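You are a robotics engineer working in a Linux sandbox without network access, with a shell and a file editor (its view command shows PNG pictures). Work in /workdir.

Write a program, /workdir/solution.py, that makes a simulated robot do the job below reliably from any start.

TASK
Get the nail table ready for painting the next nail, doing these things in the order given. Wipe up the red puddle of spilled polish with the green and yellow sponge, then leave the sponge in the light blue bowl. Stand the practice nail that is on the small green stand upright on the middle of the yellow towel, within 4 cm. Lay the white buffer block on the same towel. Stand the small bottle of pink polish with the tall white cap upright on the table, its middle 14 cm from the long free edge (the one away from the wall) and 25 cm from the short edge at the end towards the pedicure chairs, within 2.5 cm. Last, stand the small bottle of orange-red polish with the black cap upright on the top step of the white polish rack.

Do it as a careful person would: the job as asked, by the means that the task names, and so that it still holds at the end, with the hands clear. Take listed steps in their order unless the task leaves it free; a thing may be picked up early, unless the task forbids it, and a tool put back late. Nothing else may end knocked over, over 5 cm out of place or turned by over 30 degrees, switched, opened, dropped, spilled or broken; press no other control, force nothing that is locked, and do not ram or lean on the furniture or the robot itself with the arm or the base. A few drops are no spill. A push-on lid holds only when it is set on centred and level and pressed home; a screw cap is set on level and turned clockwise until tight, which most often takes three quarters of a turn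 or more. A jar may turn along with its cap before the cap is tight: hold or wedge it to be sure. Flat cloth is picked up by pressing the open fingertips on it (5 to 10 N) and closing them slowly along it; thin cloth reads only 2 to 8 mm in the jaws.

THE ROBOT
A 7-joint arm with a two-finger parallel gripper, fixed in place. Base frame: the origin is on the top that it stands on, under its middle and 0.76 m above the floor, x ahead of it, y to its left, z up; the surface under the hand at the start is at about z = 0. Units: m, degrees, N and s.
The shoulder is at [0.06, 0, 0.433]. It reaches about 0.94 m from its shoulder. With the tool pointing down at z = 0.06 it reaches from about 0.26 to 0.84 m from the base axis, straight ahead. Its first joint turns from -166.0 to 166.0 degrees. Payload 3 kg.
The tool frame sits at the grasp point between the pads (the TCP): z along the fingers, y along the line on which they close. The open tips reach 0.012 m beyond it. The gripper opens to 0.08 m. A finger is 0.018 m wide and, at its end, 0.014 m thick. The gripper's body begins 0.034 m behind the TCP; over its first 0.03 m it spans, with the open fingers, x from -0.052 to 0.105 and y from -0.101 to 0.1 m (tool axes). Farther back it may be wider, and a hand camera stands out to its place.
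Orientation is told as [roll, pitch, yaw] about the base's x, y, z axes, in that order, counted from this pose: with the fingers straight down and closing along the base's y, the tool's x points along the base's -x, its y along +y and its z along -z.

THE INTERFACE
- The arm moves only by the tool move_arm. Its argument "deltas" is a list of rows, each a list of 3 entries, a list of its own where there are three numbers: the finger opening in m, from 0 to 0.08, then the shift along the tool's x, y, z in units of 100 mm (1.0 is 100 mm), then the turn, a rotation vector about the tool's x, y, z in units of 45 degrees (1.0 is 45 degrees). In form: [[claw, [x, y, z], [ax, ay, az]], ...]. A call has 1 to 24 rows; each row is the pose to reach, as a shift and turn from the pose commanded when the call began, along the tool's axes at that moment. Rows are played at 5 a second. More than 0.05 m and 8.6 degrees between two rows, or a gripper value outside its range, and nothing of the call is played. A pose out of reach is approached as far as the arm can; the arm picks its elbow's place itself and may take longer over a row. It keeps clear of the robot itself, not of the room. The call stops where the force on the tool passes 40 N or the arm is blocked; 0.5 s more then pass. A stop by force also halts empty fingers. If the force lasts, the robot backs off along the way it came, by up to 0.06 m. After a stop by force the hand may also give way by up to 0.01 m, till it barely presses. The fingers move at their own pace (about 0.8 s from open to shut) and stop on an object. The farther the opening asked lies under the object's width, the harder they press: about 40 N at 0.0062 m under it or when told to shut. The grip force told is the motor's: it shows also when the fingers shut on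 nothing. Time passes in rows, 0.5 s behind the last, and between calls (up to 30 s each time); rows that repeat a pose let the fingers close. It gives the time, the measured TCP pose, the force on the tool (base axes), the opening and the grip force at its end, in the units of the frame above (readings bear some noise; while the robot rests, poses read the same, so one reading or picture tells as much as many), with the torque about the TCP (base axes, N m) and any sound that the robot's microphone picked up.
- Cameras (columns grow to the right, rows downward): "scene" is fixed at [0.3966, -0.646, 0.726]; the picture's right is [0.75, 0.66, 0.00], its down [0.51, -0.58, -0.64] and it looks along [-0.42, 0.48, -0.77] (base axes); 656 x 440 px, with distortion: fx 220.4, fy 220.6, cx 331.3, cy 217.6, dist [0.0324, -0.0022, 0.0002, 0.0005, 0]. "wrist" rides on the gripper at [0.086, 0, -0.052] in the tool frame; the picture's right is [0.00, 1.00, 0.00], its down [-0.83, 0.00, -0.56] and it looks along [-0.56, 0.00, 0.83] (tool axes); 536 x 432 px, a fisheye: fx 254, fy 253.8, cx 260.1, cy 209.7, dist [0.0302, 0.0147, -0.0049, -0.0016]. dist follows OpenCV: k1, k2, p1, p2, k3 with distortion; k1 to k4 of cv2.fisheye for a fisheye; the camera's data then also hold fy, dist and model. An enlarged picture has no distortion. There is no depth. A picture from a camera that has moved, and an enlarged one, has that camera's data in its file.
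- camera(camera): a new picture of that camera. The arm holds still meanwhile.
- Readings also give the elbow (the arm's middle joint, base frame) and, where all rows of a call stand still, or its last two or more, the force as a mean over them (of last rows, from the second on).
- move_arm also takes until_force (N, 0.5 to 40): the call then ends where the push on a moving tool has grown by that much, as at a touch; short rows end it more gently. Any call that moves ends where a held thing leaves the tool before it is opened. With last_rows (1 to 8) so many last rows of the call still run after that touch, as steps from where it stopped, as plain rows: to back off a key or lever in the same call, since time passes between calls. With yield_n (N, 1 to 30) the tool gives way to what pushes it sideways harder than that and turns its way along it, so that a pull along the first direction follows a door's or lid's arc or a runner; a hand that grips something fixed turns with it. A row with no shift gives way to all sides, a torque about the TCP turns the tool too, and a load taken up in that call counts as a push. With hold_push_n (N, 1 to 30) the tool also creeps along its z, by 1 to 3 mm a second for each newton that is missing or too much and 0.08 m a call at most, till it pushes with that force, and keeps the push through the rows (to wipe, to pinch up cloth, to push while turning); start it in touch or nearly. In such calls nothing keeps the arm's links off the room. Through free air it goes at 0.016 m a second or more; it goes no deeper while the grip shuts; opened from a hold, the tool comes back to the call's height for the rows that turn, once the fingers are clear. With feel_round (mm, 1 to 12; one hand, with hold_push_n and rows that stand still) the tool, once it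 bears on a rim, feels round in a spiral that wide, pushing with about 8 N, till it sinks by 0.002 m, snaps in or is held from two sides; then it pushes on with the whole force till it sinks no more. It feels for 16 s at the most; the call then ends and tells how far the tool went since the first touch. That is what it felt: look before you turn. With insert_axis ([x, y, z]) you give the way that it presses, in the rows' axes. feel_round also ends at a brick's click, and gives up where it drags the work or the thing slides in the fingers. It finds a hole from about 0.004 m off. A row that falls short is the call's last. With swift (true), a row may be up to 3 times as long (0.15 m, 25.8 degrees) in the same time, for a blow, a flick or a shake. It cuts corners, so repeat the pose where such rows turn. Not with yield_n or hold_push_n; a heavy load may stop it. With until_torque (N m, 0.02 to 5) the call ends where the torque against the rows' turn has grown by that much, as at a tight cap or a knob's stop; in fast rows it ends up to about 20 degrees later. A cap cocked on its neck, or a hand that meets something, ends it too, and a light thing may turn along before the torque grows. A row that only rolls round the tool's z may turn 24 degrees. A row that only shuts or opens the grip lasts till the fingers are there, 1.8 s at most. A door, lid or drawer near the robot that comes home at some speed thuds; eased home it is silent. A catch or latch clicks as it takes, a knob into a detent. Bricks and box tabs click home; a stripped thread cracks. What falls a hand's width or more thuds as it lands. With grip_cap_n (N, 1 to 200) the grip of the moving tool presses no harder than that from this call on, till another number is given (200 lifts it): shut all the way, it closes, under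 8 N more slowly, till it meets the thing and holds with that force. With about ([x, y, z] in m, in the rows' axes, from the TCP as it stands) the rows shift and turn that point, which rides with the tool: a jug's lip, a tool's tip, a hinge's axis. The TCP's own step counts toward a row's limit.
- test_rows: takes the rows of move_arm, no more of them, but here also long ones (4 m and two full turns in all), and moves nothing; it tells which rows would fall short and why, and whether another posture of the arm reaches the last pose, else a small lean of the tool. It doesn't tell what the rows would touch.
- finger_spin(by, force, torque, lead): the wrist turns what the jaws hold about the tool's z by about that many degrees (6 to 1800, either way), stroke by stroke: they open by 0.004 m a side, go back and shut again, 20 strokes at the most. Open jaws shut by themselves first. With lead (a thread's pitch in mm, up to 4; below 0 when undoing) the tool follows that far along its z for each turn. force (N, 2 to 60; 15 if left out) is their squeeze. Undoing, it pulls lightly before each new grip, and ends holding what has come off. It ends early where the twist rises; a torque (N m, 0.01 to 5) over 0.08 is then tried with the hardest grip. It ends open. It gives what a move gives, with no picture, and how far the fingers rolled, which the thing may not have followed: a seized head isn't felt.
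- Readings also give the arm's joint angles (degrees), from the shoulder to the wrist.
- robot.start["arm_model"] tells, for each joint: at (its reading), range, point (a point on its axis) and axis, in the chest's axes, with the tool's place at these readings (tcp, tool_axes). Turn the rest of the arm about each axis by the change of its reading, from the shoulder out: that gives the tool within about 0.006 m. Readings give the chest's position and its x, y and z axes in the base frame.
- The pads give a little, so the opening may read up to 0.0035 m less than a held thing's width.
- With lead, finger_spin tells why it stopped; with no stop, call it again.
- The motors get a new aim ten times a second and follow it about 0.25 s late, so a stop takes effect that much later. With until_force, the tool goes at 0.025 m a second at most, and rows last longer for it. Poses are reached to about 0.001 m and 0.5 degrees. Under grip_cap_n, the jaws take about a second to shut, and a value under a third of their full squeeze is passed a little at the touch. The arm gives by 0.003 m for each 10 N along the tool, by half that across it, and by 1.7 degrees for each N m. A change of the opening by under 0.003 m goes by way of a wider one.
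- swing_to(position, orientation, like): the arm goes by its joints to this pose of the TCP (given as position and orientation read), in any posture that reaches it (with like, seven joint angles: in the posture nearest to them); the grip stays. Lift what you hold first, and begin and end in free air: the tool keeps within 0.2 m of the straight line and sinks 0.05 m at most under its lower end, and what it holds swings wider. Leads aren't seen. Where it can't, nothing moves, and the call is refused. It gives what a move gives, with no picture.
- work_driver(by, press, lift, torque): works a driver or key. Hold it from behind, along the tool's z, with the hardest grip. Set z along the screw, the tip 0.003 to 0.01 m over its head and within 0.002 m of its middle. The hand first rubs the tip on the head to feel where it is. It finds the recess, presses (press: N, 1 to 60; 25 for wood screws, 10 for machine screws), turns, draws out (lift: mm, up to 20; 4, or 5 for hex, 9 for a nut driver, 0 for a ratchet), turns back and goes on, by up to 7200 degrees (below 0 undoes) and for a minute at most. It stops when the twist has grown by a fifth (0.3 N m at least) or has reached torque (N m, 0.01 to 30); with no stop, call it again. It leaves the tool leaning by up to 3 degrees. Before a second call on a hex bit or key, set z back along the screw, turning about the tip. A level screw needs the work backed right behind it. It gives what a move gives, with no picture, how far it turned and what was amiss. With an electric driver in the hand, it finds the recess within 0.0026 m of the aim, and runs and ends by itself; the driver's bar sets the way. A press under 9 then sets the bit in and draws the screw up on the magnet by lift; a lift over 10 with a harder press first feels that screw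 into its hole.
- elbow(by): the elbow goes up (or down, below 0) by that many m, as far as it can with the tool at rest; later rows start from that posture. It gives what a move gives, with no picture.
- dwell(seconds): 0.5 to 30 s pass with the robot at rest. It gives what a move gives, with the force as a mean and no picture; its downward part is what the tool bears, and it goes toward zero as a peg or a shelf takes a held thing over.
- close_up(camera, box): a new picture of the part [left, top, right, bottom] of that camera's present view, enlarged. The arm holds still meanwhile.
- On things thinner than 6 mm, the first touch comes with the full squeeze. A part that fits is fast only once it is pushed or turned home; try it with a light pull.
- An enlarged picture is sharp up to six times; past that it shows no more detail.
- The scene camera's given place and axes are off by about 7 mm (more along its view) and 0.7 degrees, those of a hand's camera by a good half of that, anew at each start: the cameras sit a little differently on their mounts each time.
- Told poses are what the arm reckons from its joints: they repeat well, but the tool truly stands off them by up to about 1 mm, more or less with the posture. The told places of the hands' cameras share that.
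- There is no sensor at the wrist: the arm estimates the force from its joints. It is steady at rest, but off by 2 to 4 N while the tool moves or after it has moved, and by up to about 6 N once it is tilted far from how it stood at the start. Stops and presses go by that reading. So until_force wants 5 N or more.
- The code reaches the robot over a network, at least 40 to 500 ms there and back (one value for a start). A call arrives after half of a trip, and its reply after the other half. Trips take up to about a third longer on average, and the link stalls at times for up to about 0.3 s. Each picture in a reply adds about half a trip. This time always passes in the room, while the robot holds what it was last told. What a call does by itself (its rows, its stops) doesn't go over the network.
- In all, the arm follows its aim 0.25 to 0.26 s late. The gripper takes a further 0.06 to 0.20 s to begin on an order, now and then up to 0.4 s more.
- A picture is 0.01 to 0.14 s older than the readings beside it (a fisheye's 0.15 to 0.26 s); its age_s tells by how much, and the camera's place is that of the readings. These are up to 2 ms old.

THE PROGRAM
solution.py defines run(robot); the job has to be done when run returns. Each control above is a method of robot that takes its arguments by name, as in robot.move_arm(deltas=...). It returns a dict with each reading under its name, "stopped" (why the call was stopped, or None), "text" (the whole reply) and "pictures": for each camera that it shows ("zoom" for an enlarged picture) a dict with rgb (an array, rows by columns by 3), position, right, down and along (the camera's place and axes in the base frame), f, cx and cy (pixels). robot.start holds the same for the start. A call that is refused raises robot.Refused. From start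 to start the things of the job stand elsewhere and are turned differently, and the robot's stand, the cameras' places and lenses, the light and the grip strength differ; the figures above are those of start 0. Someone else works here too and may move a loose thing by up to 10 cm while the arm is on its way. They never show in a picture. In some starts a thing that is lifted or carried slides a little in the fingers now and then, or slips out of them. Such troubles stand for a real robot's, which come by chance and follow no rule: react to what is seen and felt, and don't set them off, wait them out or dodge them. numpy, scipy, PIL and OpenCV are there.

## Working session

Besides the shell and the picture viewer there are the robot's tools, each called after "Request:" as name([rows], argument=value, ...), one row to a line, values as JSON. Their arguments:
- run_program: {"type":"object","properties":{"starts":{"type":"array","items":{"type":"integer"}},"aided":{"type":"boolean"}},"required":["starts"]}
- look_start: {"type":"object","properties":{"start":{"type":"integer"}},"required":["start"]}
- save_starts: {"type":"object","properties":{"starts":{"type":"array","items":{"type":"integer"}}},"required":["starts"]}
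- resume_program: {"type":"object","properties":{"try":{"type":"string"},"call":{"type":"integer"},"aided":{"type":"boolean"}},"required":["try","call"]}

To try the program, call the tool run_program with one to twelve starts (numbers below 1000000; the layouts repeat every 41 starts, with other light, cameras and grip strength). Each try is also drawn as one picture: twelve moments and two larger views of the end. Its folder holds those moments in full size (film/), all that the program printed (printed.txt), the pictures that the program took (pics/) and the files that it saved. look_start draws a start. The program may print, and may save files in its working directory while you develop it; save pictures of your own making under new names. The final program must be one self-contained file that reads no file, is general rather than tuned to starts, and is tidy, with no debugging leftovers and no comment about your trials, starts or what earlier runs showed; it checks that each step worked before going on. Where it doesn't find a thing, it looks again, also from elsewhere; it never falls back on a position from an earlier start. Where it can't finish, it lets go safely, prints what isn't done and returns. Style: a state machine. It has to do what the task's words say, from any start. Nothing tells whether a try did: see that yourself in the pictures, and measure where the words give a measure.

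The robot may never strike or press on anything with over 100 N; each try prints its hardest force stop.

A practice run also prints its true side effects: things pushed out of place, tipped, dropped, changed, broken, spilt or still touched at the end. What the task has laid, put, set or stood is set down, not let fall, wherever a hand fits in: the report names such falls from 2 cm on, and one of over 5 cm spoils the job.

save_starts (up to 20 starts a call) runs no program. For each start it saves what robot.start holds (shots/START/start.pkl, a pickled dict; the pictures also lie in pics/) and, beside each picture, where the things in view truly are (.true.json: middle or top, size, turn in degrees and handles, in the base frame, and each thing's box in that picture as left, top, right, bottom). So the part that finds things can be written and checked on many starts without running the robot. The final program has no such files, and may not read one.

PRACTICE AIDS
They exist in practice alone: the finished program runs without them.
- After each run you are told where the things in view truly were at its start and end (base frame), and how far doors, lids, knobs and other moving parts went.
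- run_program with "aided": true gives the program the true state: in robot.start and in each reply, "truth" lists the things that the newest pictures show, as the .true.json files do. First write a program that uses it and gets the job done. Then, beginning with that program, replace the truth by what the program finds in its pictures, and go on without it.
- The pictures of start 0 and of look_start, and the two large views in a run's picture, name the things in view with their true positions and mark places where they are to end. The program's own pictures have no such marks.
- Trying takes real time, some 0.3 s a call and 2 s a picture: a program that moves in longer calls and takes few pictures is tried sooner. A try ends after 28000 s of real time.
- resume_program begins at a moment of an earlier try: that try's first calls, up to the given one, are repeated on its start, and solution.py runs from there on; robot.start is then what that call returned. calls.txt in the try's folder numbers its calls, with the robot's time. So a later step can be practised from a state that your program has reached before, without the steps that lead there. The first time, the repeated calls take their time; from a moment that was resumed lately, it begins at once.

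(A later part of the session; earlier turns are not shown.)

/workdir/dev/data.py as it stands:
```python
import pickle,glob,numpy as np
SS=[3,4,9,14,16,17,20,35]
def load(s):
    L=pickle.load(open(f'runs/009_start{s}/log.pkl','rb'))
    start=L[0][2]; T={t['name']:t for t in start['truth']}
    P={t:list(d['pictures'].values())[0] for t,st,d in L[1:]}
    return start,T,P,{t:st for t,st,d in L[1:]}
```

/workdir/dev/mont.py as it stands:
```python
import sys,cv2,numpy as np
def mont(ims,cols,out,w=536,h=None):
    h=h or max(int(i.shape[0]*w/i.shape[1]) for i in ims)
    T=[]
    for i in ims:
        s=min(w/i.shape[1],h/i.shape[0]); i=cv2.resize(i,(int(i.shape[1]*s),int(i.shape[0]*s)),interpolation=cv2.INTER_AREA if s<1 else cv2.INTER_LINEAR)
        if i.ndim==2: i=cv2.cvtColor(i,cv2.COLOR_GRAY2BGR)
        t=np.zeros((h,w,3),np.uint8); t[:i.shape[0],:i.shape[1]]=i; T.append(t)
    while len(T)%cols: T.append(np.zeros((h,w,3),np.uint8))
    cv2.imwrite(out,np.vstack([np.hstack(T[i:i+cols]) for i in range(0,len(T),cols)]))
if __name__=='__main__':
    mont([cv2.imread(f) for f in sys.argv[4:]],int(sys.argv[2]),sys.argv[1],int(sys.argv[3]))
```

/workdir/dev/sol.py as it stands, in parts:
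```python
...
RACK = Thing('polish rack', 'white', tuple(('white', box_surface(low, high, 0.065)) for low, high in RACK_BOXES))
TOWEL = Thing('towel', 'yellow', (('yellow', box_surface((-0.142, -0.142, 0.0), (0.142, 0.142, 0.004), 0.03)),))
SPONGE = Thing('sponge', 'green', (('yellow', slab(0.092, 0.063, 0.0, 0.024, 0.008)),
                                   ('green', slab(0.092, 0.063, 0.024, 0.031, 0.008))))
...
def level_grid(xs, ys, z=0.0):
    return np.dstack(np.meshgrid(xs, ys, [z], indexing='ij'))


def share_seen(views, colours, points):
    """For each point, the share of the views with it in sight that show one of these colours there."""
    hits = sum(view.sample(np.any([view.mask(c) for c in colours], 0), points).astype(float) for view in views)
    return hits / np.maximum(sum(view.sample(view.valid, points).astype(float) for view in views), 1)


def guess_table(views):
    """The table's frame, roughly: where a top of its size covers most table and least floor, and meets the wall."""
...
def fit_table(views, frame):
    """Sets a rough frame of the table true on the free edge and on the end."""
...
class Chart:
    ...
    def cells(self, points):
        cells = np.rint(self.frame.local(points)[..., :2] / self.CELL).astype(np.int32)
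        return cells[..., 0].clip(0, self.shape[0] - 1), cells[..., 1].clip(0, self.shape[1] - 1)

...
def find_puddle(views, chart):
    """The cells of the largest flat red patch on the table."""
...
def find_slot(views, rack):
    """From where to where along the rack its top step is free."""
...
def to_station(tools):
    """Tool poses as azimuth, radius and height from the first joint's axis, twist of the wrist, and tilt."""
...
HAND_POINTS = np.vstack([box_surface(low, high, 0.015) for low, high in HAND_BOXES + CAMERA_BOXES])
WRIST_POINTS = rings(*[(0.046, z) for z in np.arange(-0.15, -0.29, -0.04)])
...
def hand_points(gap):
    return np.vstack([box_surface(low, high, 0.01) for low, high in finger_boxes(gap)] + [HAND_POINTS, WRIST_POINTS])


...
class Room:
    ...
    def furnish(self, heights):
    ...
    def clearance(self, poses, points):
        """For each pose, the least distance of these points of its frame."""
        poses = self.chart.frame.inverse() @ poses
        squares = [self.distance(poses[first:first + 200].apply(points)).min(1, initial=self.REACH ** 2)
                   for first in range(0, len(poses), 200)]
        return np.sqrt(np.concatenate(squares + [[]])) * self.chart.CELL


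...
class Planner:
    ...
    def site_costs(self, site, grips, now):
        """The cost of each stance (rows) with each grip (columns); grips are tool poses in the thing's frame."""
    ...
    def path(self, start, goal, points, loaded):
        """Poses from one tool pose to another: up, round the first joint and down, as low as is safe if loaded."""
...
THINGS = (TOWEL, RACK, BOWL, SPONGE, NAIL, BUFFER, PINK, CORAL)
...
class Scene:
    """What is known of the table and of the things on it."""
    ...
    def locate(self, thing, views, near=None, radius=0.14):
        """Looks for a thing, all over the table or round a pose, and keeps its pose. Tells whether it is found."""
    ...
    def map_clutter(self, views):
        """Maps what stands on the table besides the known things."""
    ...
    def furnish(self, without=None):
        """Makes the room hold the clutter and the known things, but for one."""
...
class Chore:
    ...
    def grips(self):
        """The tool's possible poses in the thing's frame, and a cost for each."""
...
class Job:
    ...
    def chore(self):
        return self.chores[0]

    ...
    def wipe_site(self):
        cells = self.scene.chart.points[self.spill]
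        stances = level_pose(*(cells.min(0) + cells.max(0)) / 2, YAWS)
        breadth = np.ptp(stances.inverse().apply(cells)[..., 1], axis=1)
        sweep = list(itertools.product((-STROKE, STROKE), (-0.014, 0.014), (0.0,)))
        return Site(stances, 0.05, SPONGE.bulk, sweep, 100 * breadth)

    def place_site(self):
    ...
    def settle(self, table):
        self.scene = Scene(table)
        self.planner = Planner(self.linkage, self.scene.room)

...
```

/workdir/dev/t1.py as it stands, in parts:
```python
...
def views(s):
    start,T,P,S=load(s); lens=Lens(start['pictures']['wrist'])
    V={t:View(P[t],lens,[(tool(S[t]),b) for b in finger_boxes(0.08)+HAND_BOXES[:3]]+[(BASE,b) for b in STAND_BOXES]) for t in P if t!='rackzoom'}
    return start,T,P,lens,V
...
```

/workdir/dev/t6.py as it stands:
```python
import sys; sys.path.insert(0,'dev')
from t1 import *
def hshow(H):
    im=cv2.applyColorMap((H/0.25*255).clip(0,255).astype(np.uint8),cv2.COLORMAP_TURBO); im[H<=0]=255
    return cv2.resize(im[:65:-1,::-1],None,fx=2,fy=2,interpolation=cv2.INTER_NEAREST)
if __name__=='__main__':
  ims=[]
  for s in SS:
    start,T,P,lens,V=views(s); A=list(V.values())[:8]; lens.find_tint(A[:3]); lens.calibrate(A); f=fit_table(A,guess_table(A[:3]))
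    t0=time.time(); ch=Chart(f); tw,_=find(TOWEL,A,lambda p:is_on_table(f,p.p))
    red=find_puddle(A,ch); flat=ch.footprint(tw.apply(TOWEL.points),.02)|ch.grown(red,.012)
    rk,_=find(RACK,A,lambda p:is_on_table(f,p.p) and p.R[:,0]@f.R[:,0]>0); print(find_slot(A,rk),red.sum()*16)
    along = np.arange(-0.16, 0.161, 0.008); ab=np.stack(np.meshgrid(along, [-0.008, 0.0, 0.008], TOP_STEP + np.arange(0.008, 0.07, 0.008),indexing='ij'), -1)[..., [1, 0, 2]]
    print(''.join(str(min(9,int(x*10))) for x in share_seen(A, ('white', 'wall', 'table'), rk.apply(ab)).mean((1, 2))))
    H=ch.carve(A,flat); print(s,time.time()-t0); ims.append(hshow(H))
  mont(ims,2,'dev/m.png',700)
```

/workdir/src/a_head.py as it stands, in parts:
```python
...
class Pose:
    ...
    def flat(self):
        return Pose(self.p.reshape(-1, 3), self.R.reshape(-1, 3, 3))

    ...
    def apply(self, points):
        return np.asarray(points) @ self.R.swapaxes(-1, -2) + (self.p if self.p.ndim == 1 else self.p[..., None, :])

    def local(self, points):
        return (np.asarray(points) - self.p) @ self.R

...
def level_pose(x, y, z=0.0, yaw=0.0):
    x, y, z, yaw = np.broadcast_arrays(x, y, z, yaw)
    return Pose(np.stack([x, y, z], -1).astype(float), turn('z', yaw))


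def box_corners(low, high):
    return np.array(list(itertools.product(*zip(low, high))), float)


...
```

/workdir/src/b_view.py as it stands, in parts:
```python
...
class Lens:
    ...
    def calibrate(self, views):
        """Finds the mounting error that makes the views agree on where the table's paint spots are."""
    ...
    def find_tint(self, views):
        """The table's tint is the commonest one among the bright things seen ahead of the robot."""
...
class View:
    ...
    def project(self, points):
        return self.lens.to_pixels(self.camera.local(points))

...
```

```bash
cd /workdir; cat > dev/t8.py <<'E'
import sys; sys.path.insert(0,'dev')
from t1 import *
from t6 import hshow
np.set_printoptions(precision=3,suppress=True,linewidth=200)
ims=[]
for s in (9,17):
    start,T,P,lens,V=views(s); A=list(V.values())[:8]; lens.find_tint(A[:3]); lens.calibrate(A); f=fit_table(A,guess_table(A[:3]))
    class R: pass
    R.start=start; job=Job(R); job.settle(f); sc=job.scene
    [sc.locate(t,A) for t in THINGS]; sc.slot=find_slot(A,sc.poses[RACK]); job.spill=sc.puddle=find_puddle(A,sc.chart); sc.map_clutter(A)
    orig=sc.room.furnish
    def ff(h): ims.append(hshow(h)); orig(h)
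    sc.room.furnish=ff; sc.furnish(SPONGE); sc.room.furnish=orig
    g,c=job.chore.grips(); now=job.arm.pose; print(c.reshape(-1,3).T)
    for site in (job.place_site(),job.wipe_site()): print(job.planner.site_costs(site,g,now).min(0).reshape(-1,3).T)
    st=sc.poses[SPONGE]@level_pose(0,0,0,np.array([0,np.pi])); t=(st[:,None]@g).flat()
    for pts in (hand_points(.08)[:-len(HAND_POINTS)-len(WRIST_POINTS)],HAND_POINTS): print(sc.room.clearance(t,pts).reshape(2,-1,3).transpose(0,2,1).reshape(6,-1)*1000)
    print(sc.poses[TOWEL].p, to_station(sc.poses[TOWEL]))
    job.chores.pop(0); g,c=job.chore.grips(); print(c, job.planner.site_costs(job.place_site(),g,now).min(0))
mont(ims,2,'dev/m.png',826)
E
python3 dev/t8.py
```

```text
[[1.635 0.889 0.64  0.889 1.635 2.878]
 [0.995 0.249 0.    0.249 0.995 2.238]
 [1.635 0.889 0.64  0.889 1.635 2.878]]
[[1009.027    7.099    6.747    6.387    6.509 1009.027]
 [1009.024    7.09     6.402    6.387 1009.024 1009.024]
 [   6.839    7.079    6.372    6.387 1009.021 1009.021]]
[[8.479 9.462 8.389 6.069 6.037 5.732]
 [8.429 9.3   6.772 6.049 5.737 6.035]
 [8.373 9.337 5.926 5.743 6.384 8.13 ]]
[[ 8.     8.     8.     8.     8.     8.   ]
 [ 8.     8.     8.     8.     8.     8.   ]
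 [ 8.     8.     8.    12.    12.    12.   ]
 [12.    12.     8.     8.     8.     8.   ]
 [ 8.     8.     8.     8.     8.     8.   ]
 [ 8.     8.     8.     8.     8.    10.583]]
[[4. 0. 0. 0. 0. 0.]
 [0. 0. 0. 0. 0. 0.]
 [0. 0. 0. 0. 0. 4.]
 [0. 0. 0. 0. 0. 0.]
 [0. 0. 0. 0. 0. 0.]
 [0. 0. 0. 0. 4. 4.]]
[0.291 0.743 0.   ] [ 1.269  0.778  0.    -0.234  3.142]
[6.217 3.979 2.238 0.995 0.249 0.    0.249 0.995 2.238 3.979 6.217 8.952] [1000.018 1000.018 1000.018    0.041    0.102   12.655    1.014    0.814    0.796    0.828    0.87  1000.018]
[[1.635 0.889 0.64  0.889 1.635 2.878]
 [0.995 0.249 0.    0.249 0.995 2.238]
 [1.635 0.889 0.64  0.889 1.635 2.878]]
[[1009.007    7.555   13.441    7.589    6.502 1009.007]
 [1009.01     7.686   17.075    7.241 1009.01  1009.01 ]
 [   7.264    8.032   12.463    6.752 1009.013 1009.013]]
[[8.556 9.263 6.443 6.138 6.102 6.089]
 [8.548 9.159 6.077 6.124 6.093 6.443]
 [8.545 8.318 6.072 6.111 6.445 8.698]]
[[30.199 29.394 28.566 28.    28.    28.   ]
 [28.    28.    28.    28.    28.    28.   ]
 [28.    28.    28.    28.    28.    28.   ]
 [28.    28.    28.    28.    28.    28.   ]
 [28.    28.    28.    28.    28.    28.   ]
 [28.    28.    28.566 29.394 30.199 30.199]]
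[[0. 0. 0. 0. 0. 0.]
 [0. 0. 0. 0. 0. 0.]
 [0. 0. 0. 0. 0. 0.]
 [0. 0. 0. 0. 0. 0.]
 [0. 0. 0. 0. 0. 0.]
 [0. 0. 0. 0. 0. 4.]]
[0.292 0.842 0.   ] [ 1.302  0.874  0.    -0.216  3.142]
[6.217 3.979 2.238 0.995 0.249 0.    0.249 0.995 2.238 3.979 6.217 8.952] [1000.003 1000.003 1000.003 2059.893 2063.426 2063.883 2064.358 2060.826 2062.76  1009.108 1009.056 1000.003]
```

View /workdir/dev/m.png

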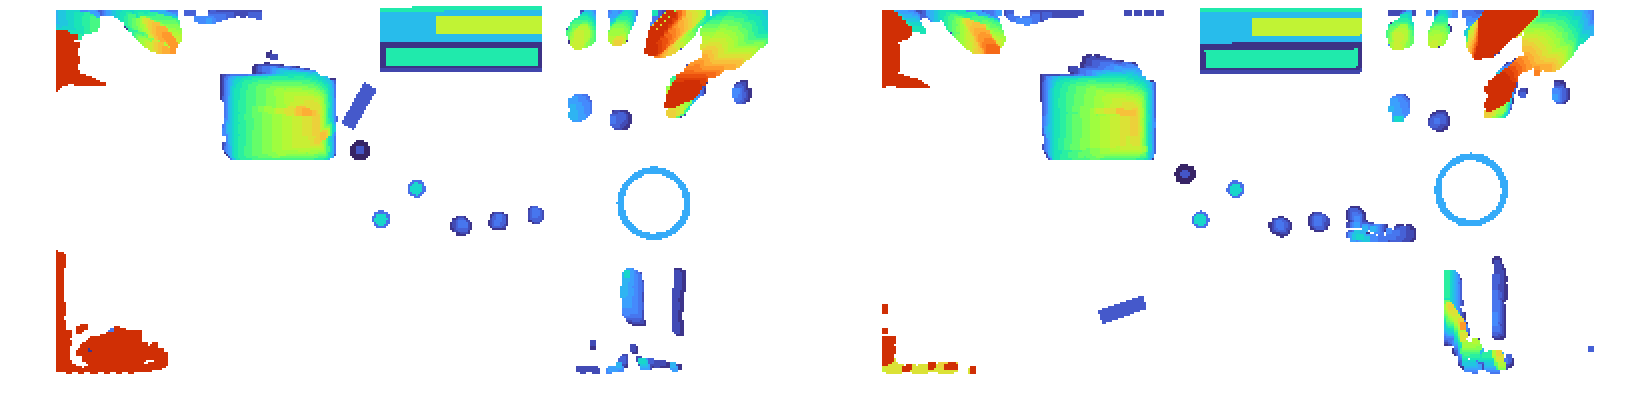

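```bash
cd /workdir; cat > dev/t9.py <<'E'
import sys; sys.path.insert(0,'dev')
from t1 import *
np.set_printoptions(precision=3,suppress=True,linewidth=200)
ims=[]
for s in (17,):
    start,T,P,lens,V=views(s); A=list(V.values())[:8]; lens.find_tint(A[:3]); lens.calibrate(A); f=fit_table(A,guess_table(A[:3]))
    sc=Scene(f); [sc.locate(t,A) for t in THINGS]; sc.puddle=find_puddle(A,sc.chart); sc.map_clutter(A)
    c=np.array([.55,-1.05,0]); i,j=sc.chart.cells(f.apply(c)); print((sc.clutter[i-9:i+10,j-9:j+10]*1000).astype(int))
    for z in (0.04,0.046,0.052,0.058):
        g=f.apply(level_grid(np.arange(.49,.61,.0006),np.arange(-1.11,-.99,.0006),z))
        for k in ('s5','s-55','e3','e2','e5'):
            u=V[k].project(g).astype(np.float32); im=cv2.remap(cv2.cvtColor(P[k]['rgb'],cv2.COLOR_RGB2BGR),u[...,0],u[...,1],cv2.INTER_CUBIC)
            im[::25,:]//=2; im[:,::25]//=2; ims.append(im)
mont(ims,5,'dev/m.png',260)
E
python3 dev/t9.py
```

```text
[[ 0  0  0  0  0  0  0  0 68 76 76 76 76 60  0  0  0  0  0]
 [ 0  0  0  0  0  0  0  0 68 76 76 76 76 60  0  0  0  0  0]
 [ 0  0  0  0  0  0  0 44 68 76 76 76 76 60  0  0  0  0  0]
 [ 0  0  0  0  0  0 44 44 52 52 52 52 52 52  0  0  0  0  0]
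 [ 0  0  0  0  0 44 44 44 44 52 52 52 52 52  0  0  0  0  0]
 [ 0  0  0  0  0 44 44 44 44 52 52 52 52 60 60 60  0  0  0]
 [ 0  0  0  0  0 44 44 44 44 52 52 52 52 60 60 60  0  0  0]
 [ 0  0  0  0  0 36 44 44 44 44 52 52 52 60 60 60  0  0  0]
 [ 0  0  0  0  0 36 44 44 44 44 52 52 52 52 52  0  0  0  0]
 [ 0  0  0  0  0 36 44 44 44 44 52 52 52 52 52  0  0  0  0]
 [ 0  0  0  0  0 36 36 44 44 44 44 52 52 52 52  0  0  0  0]
 [ 0  0  0  0  0 20 36 36 44 44 44 52 52 52 52  0  0  0  0]
 [ 0  0  0  0  0  0 20 36 36 44 44 44 44 44  0  0  0  0  0]
 [ 0  0  0  0  0  0  0 20 36 36 36 36  0  0  0  0  0  0  0]
 [ 0  0  0  0  0  0  0  0  0  0  0  0  0  0  0  0  0  0  0]
 [ 0  0  0  0  0  0  0  0  0  0  0  0  0  0  0  0  0  0  0]
 [ 0  0  0  0  0  0  0  0  0  0  0  0  0  0  0  0  0  0  0]
 [ 0  0  0  0  0  0  0  0  0  0  0  0  0  0  0  0  0  0  0]
 [ 0  0  0  0  0  0  0  0  0  0  0  0  0  0  0  0  0  0  0]]
```

View /workdir/dev/m.png

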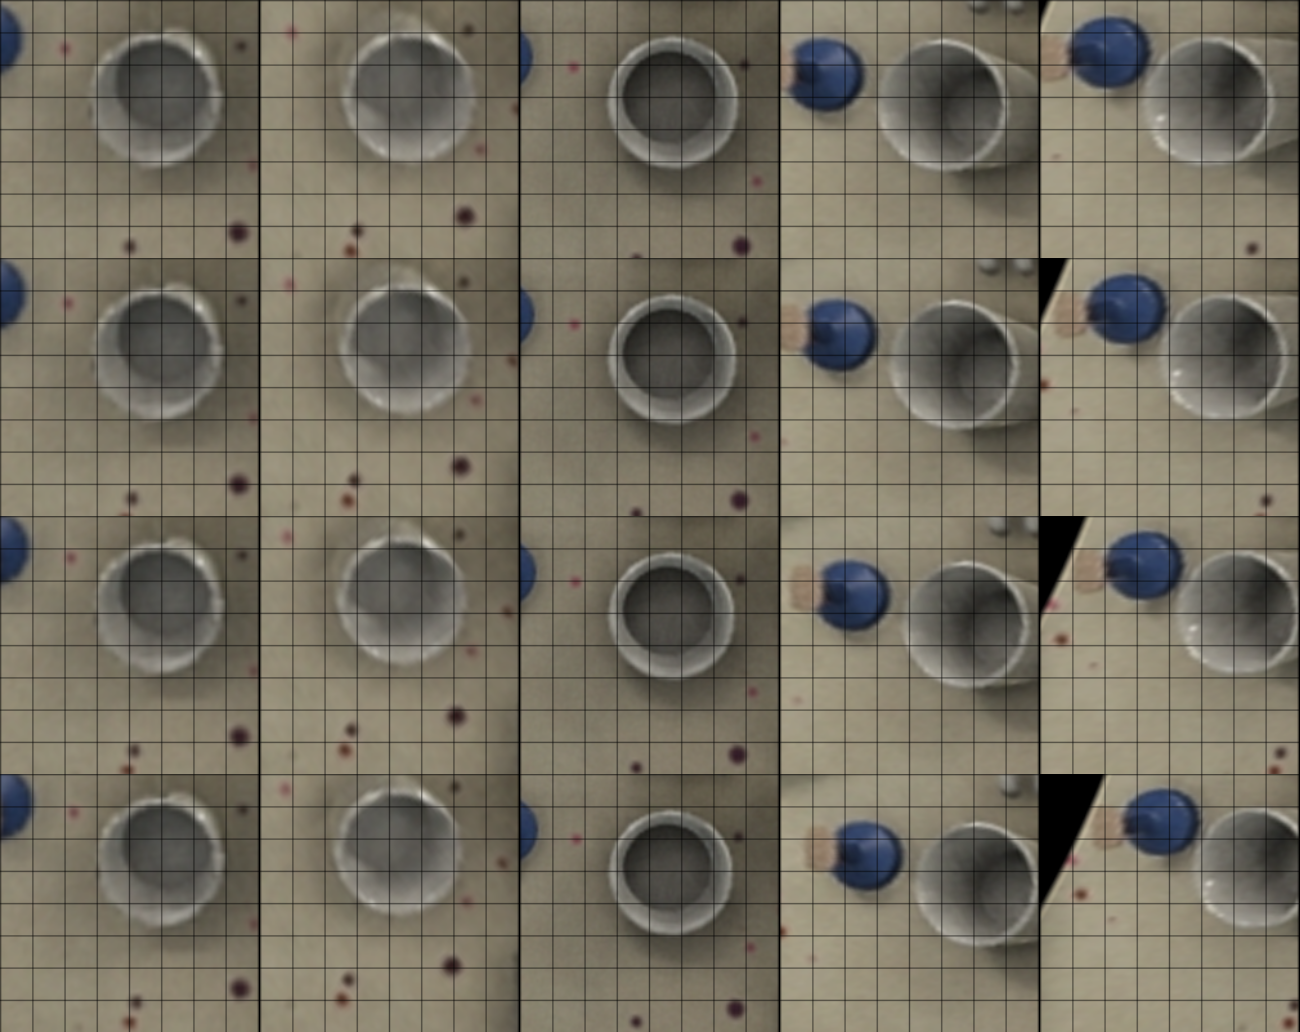

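```bash
cd /workdir; cat > dev/t9.py <<'E'
import sys,json,glob; sys.path.insert(0,'dev')
from t1 import *
np.set_printoptions(precision=3,suppress=True,linewidth=200)
o=[]
for s in range(41):
    T={}
    for f in glob.glob(f'shots/{s}/pics/*.true.json'):
        d=json.load(open(f)); d=d if isinstance(d,list) else d.get('things',d)
        T.update({t['name']:t for t in d})
    t=T.get('yellow hand towel')
    if t: o.append((round(float(np.hypot(t['centre'][0]-.06,t['centre'][1])),3),s))
print(sorted(o)[::-1])
ims=[]
for s in (3,4,17,35):
    start,T,P,lens,V=views(s); A=list(V.values())[:8]; lens.find_tint(A[:3]); lens.calibrate(A); f=fit_table(A,guess_table(A[:3]))
    sc=Scene(f); sc.locate(TOWEL,A); t=T['yellow hand towel']
    g=f.apply(level_grid(np.arange(.2,.62,.001),np.arange(-.38,.04,.001),.004))
    u=V['e1'].project(g).astype(np.float32); im=cv2.remap(cv2.cvtColor(P['e1']['rgb'],cv2.COLOR_RGB2BGR),u[...,0],u[...,1],cv2.INTER_CUBIC)
    px=lambda p: tuple(int(x) for x in ((f.local(p)[:2]-[.2,-.38])*1000)[::-1])
    for c in t['corners']+[t['centre']]: cv2.circle(im,px(c),3,(0,0,255),-1)
    for c in list(sc.poses[TOWEL].apply(box_corners((-.142,-.142,0),(.142,.142,0))))+[sc.poses[TOWEL].p]: cv2.circle(im,px(c),3,(255,0,0),-1)
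    m=share_seen(A,('yellow',),g); cen=g[m>.4].mean(0); cv2.circle(im,px(cen),2,(0,200,0),-1)
    print(f.local(t['centre']),f.local(np.mean(t['corners'],0)),f.local(sc.poses[TOWEL].p),f.local(cen))
    ims+=[im]
mont(ims,4,'dev/m.png',420)
E
python3 dev/t9.py
```

```text
[(0.862, 36), (0.862, 17), (0.814, 38), (0.814, 37), (0.814, 34), (0.814, 31), (0.814, 30), (0.814, 27), (0.814, 26), (0.814, 23), (0.814, 21), (0.814, 18), (0.814, 13), (0.814, 12), (0.814, 11), (0.814, 6), (0.814, 0), (0.813, 40), (0.813, 20), (0.813, 19), (0.813, 7), (0.779, 33), (0.779, 32), (0.779, 8), (0.779, 3), (0.766, 39), (0.766, 9), (0.766, 1), (0.719, 29), (0.719, 24), (0.625, 28), (0.625, 25), (0.625, 22), (0.625, 16), (0.625, 15), (0.625, 10), (0.625, 5), (0.625, 4), (0.625, 2), (0.533, 14), (0.444, 35)]
[ 0.407 -0.175  0.003] [ 0.401 -0.184  0.003] [ 0.411 -0.164  0.   ] [ 0.404 -0.163  0.004]
[ 0.406 -0.169  0.003] [ 0.401 -0.178  0.003] [ 0.41  -0.163  0.   ] [ 0.405 -0.161  0.004]
[ 0.405 -0.167  0.003] [ 0.4   -0.176  0.003] [ 0.41  -0.156  0.   ] [ 0.4   -0.148  0.004]
[ 0.406 -0.17   0.003] [ 0.401 -0.179  0.003] [ 0.41  -0.164  0.   ] [ 0.407 -0.168  0.004]
```

View /workdir/dev/m.png

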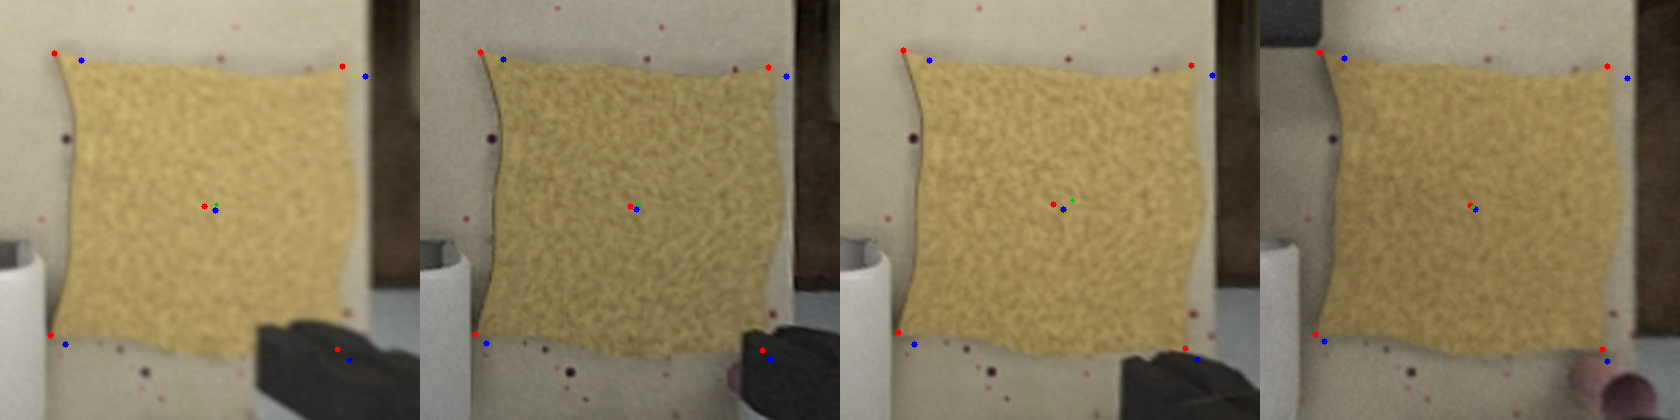

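```bash
cd /workdir; wc -l src/*.py dev/*.py; cat dev/build.sh
```

```text
   198 src/a_head.py
   287 src/b_view.py
   137 src/c_table.py
   127 src/d_arm.py
   130 src/e_plan.py
    77 src/f_scene.py
   437 src/g_job.py
    74 dev/base.py
    13 dev/c1.py
    42 dev/c2.py
     7 dev/data.py
    22 dev/geo.py
    21 dev/hand.py
    12 dev/mont.py
    63 dev/rec.py
     7 dev/showlog.py
  1393 dev/sol.py
    26 dev/t1.py
    15 dev/t2.py
    11 dev/t3.py
    18 dev/t4.py
    13 dev/t5.py
    16 dev/t6.py
    22 dev/t7.py
    20 dev/t8.py
    25 dev/t9.py
    16 dev/tab.py
    68 dev/v0.py
     8 dev/v1.py
  3305 total
#!/bin/bash
# usage: build.sh [dbg]
cd /workdir; cat src/*.py > dev/sol.py
if [ "$1" = dbg ]; then cat dev/sol.py dev/rec.py > solution.py; elif [ "$1" = final ]; then cp dev/sol.py solution.py; fi
```

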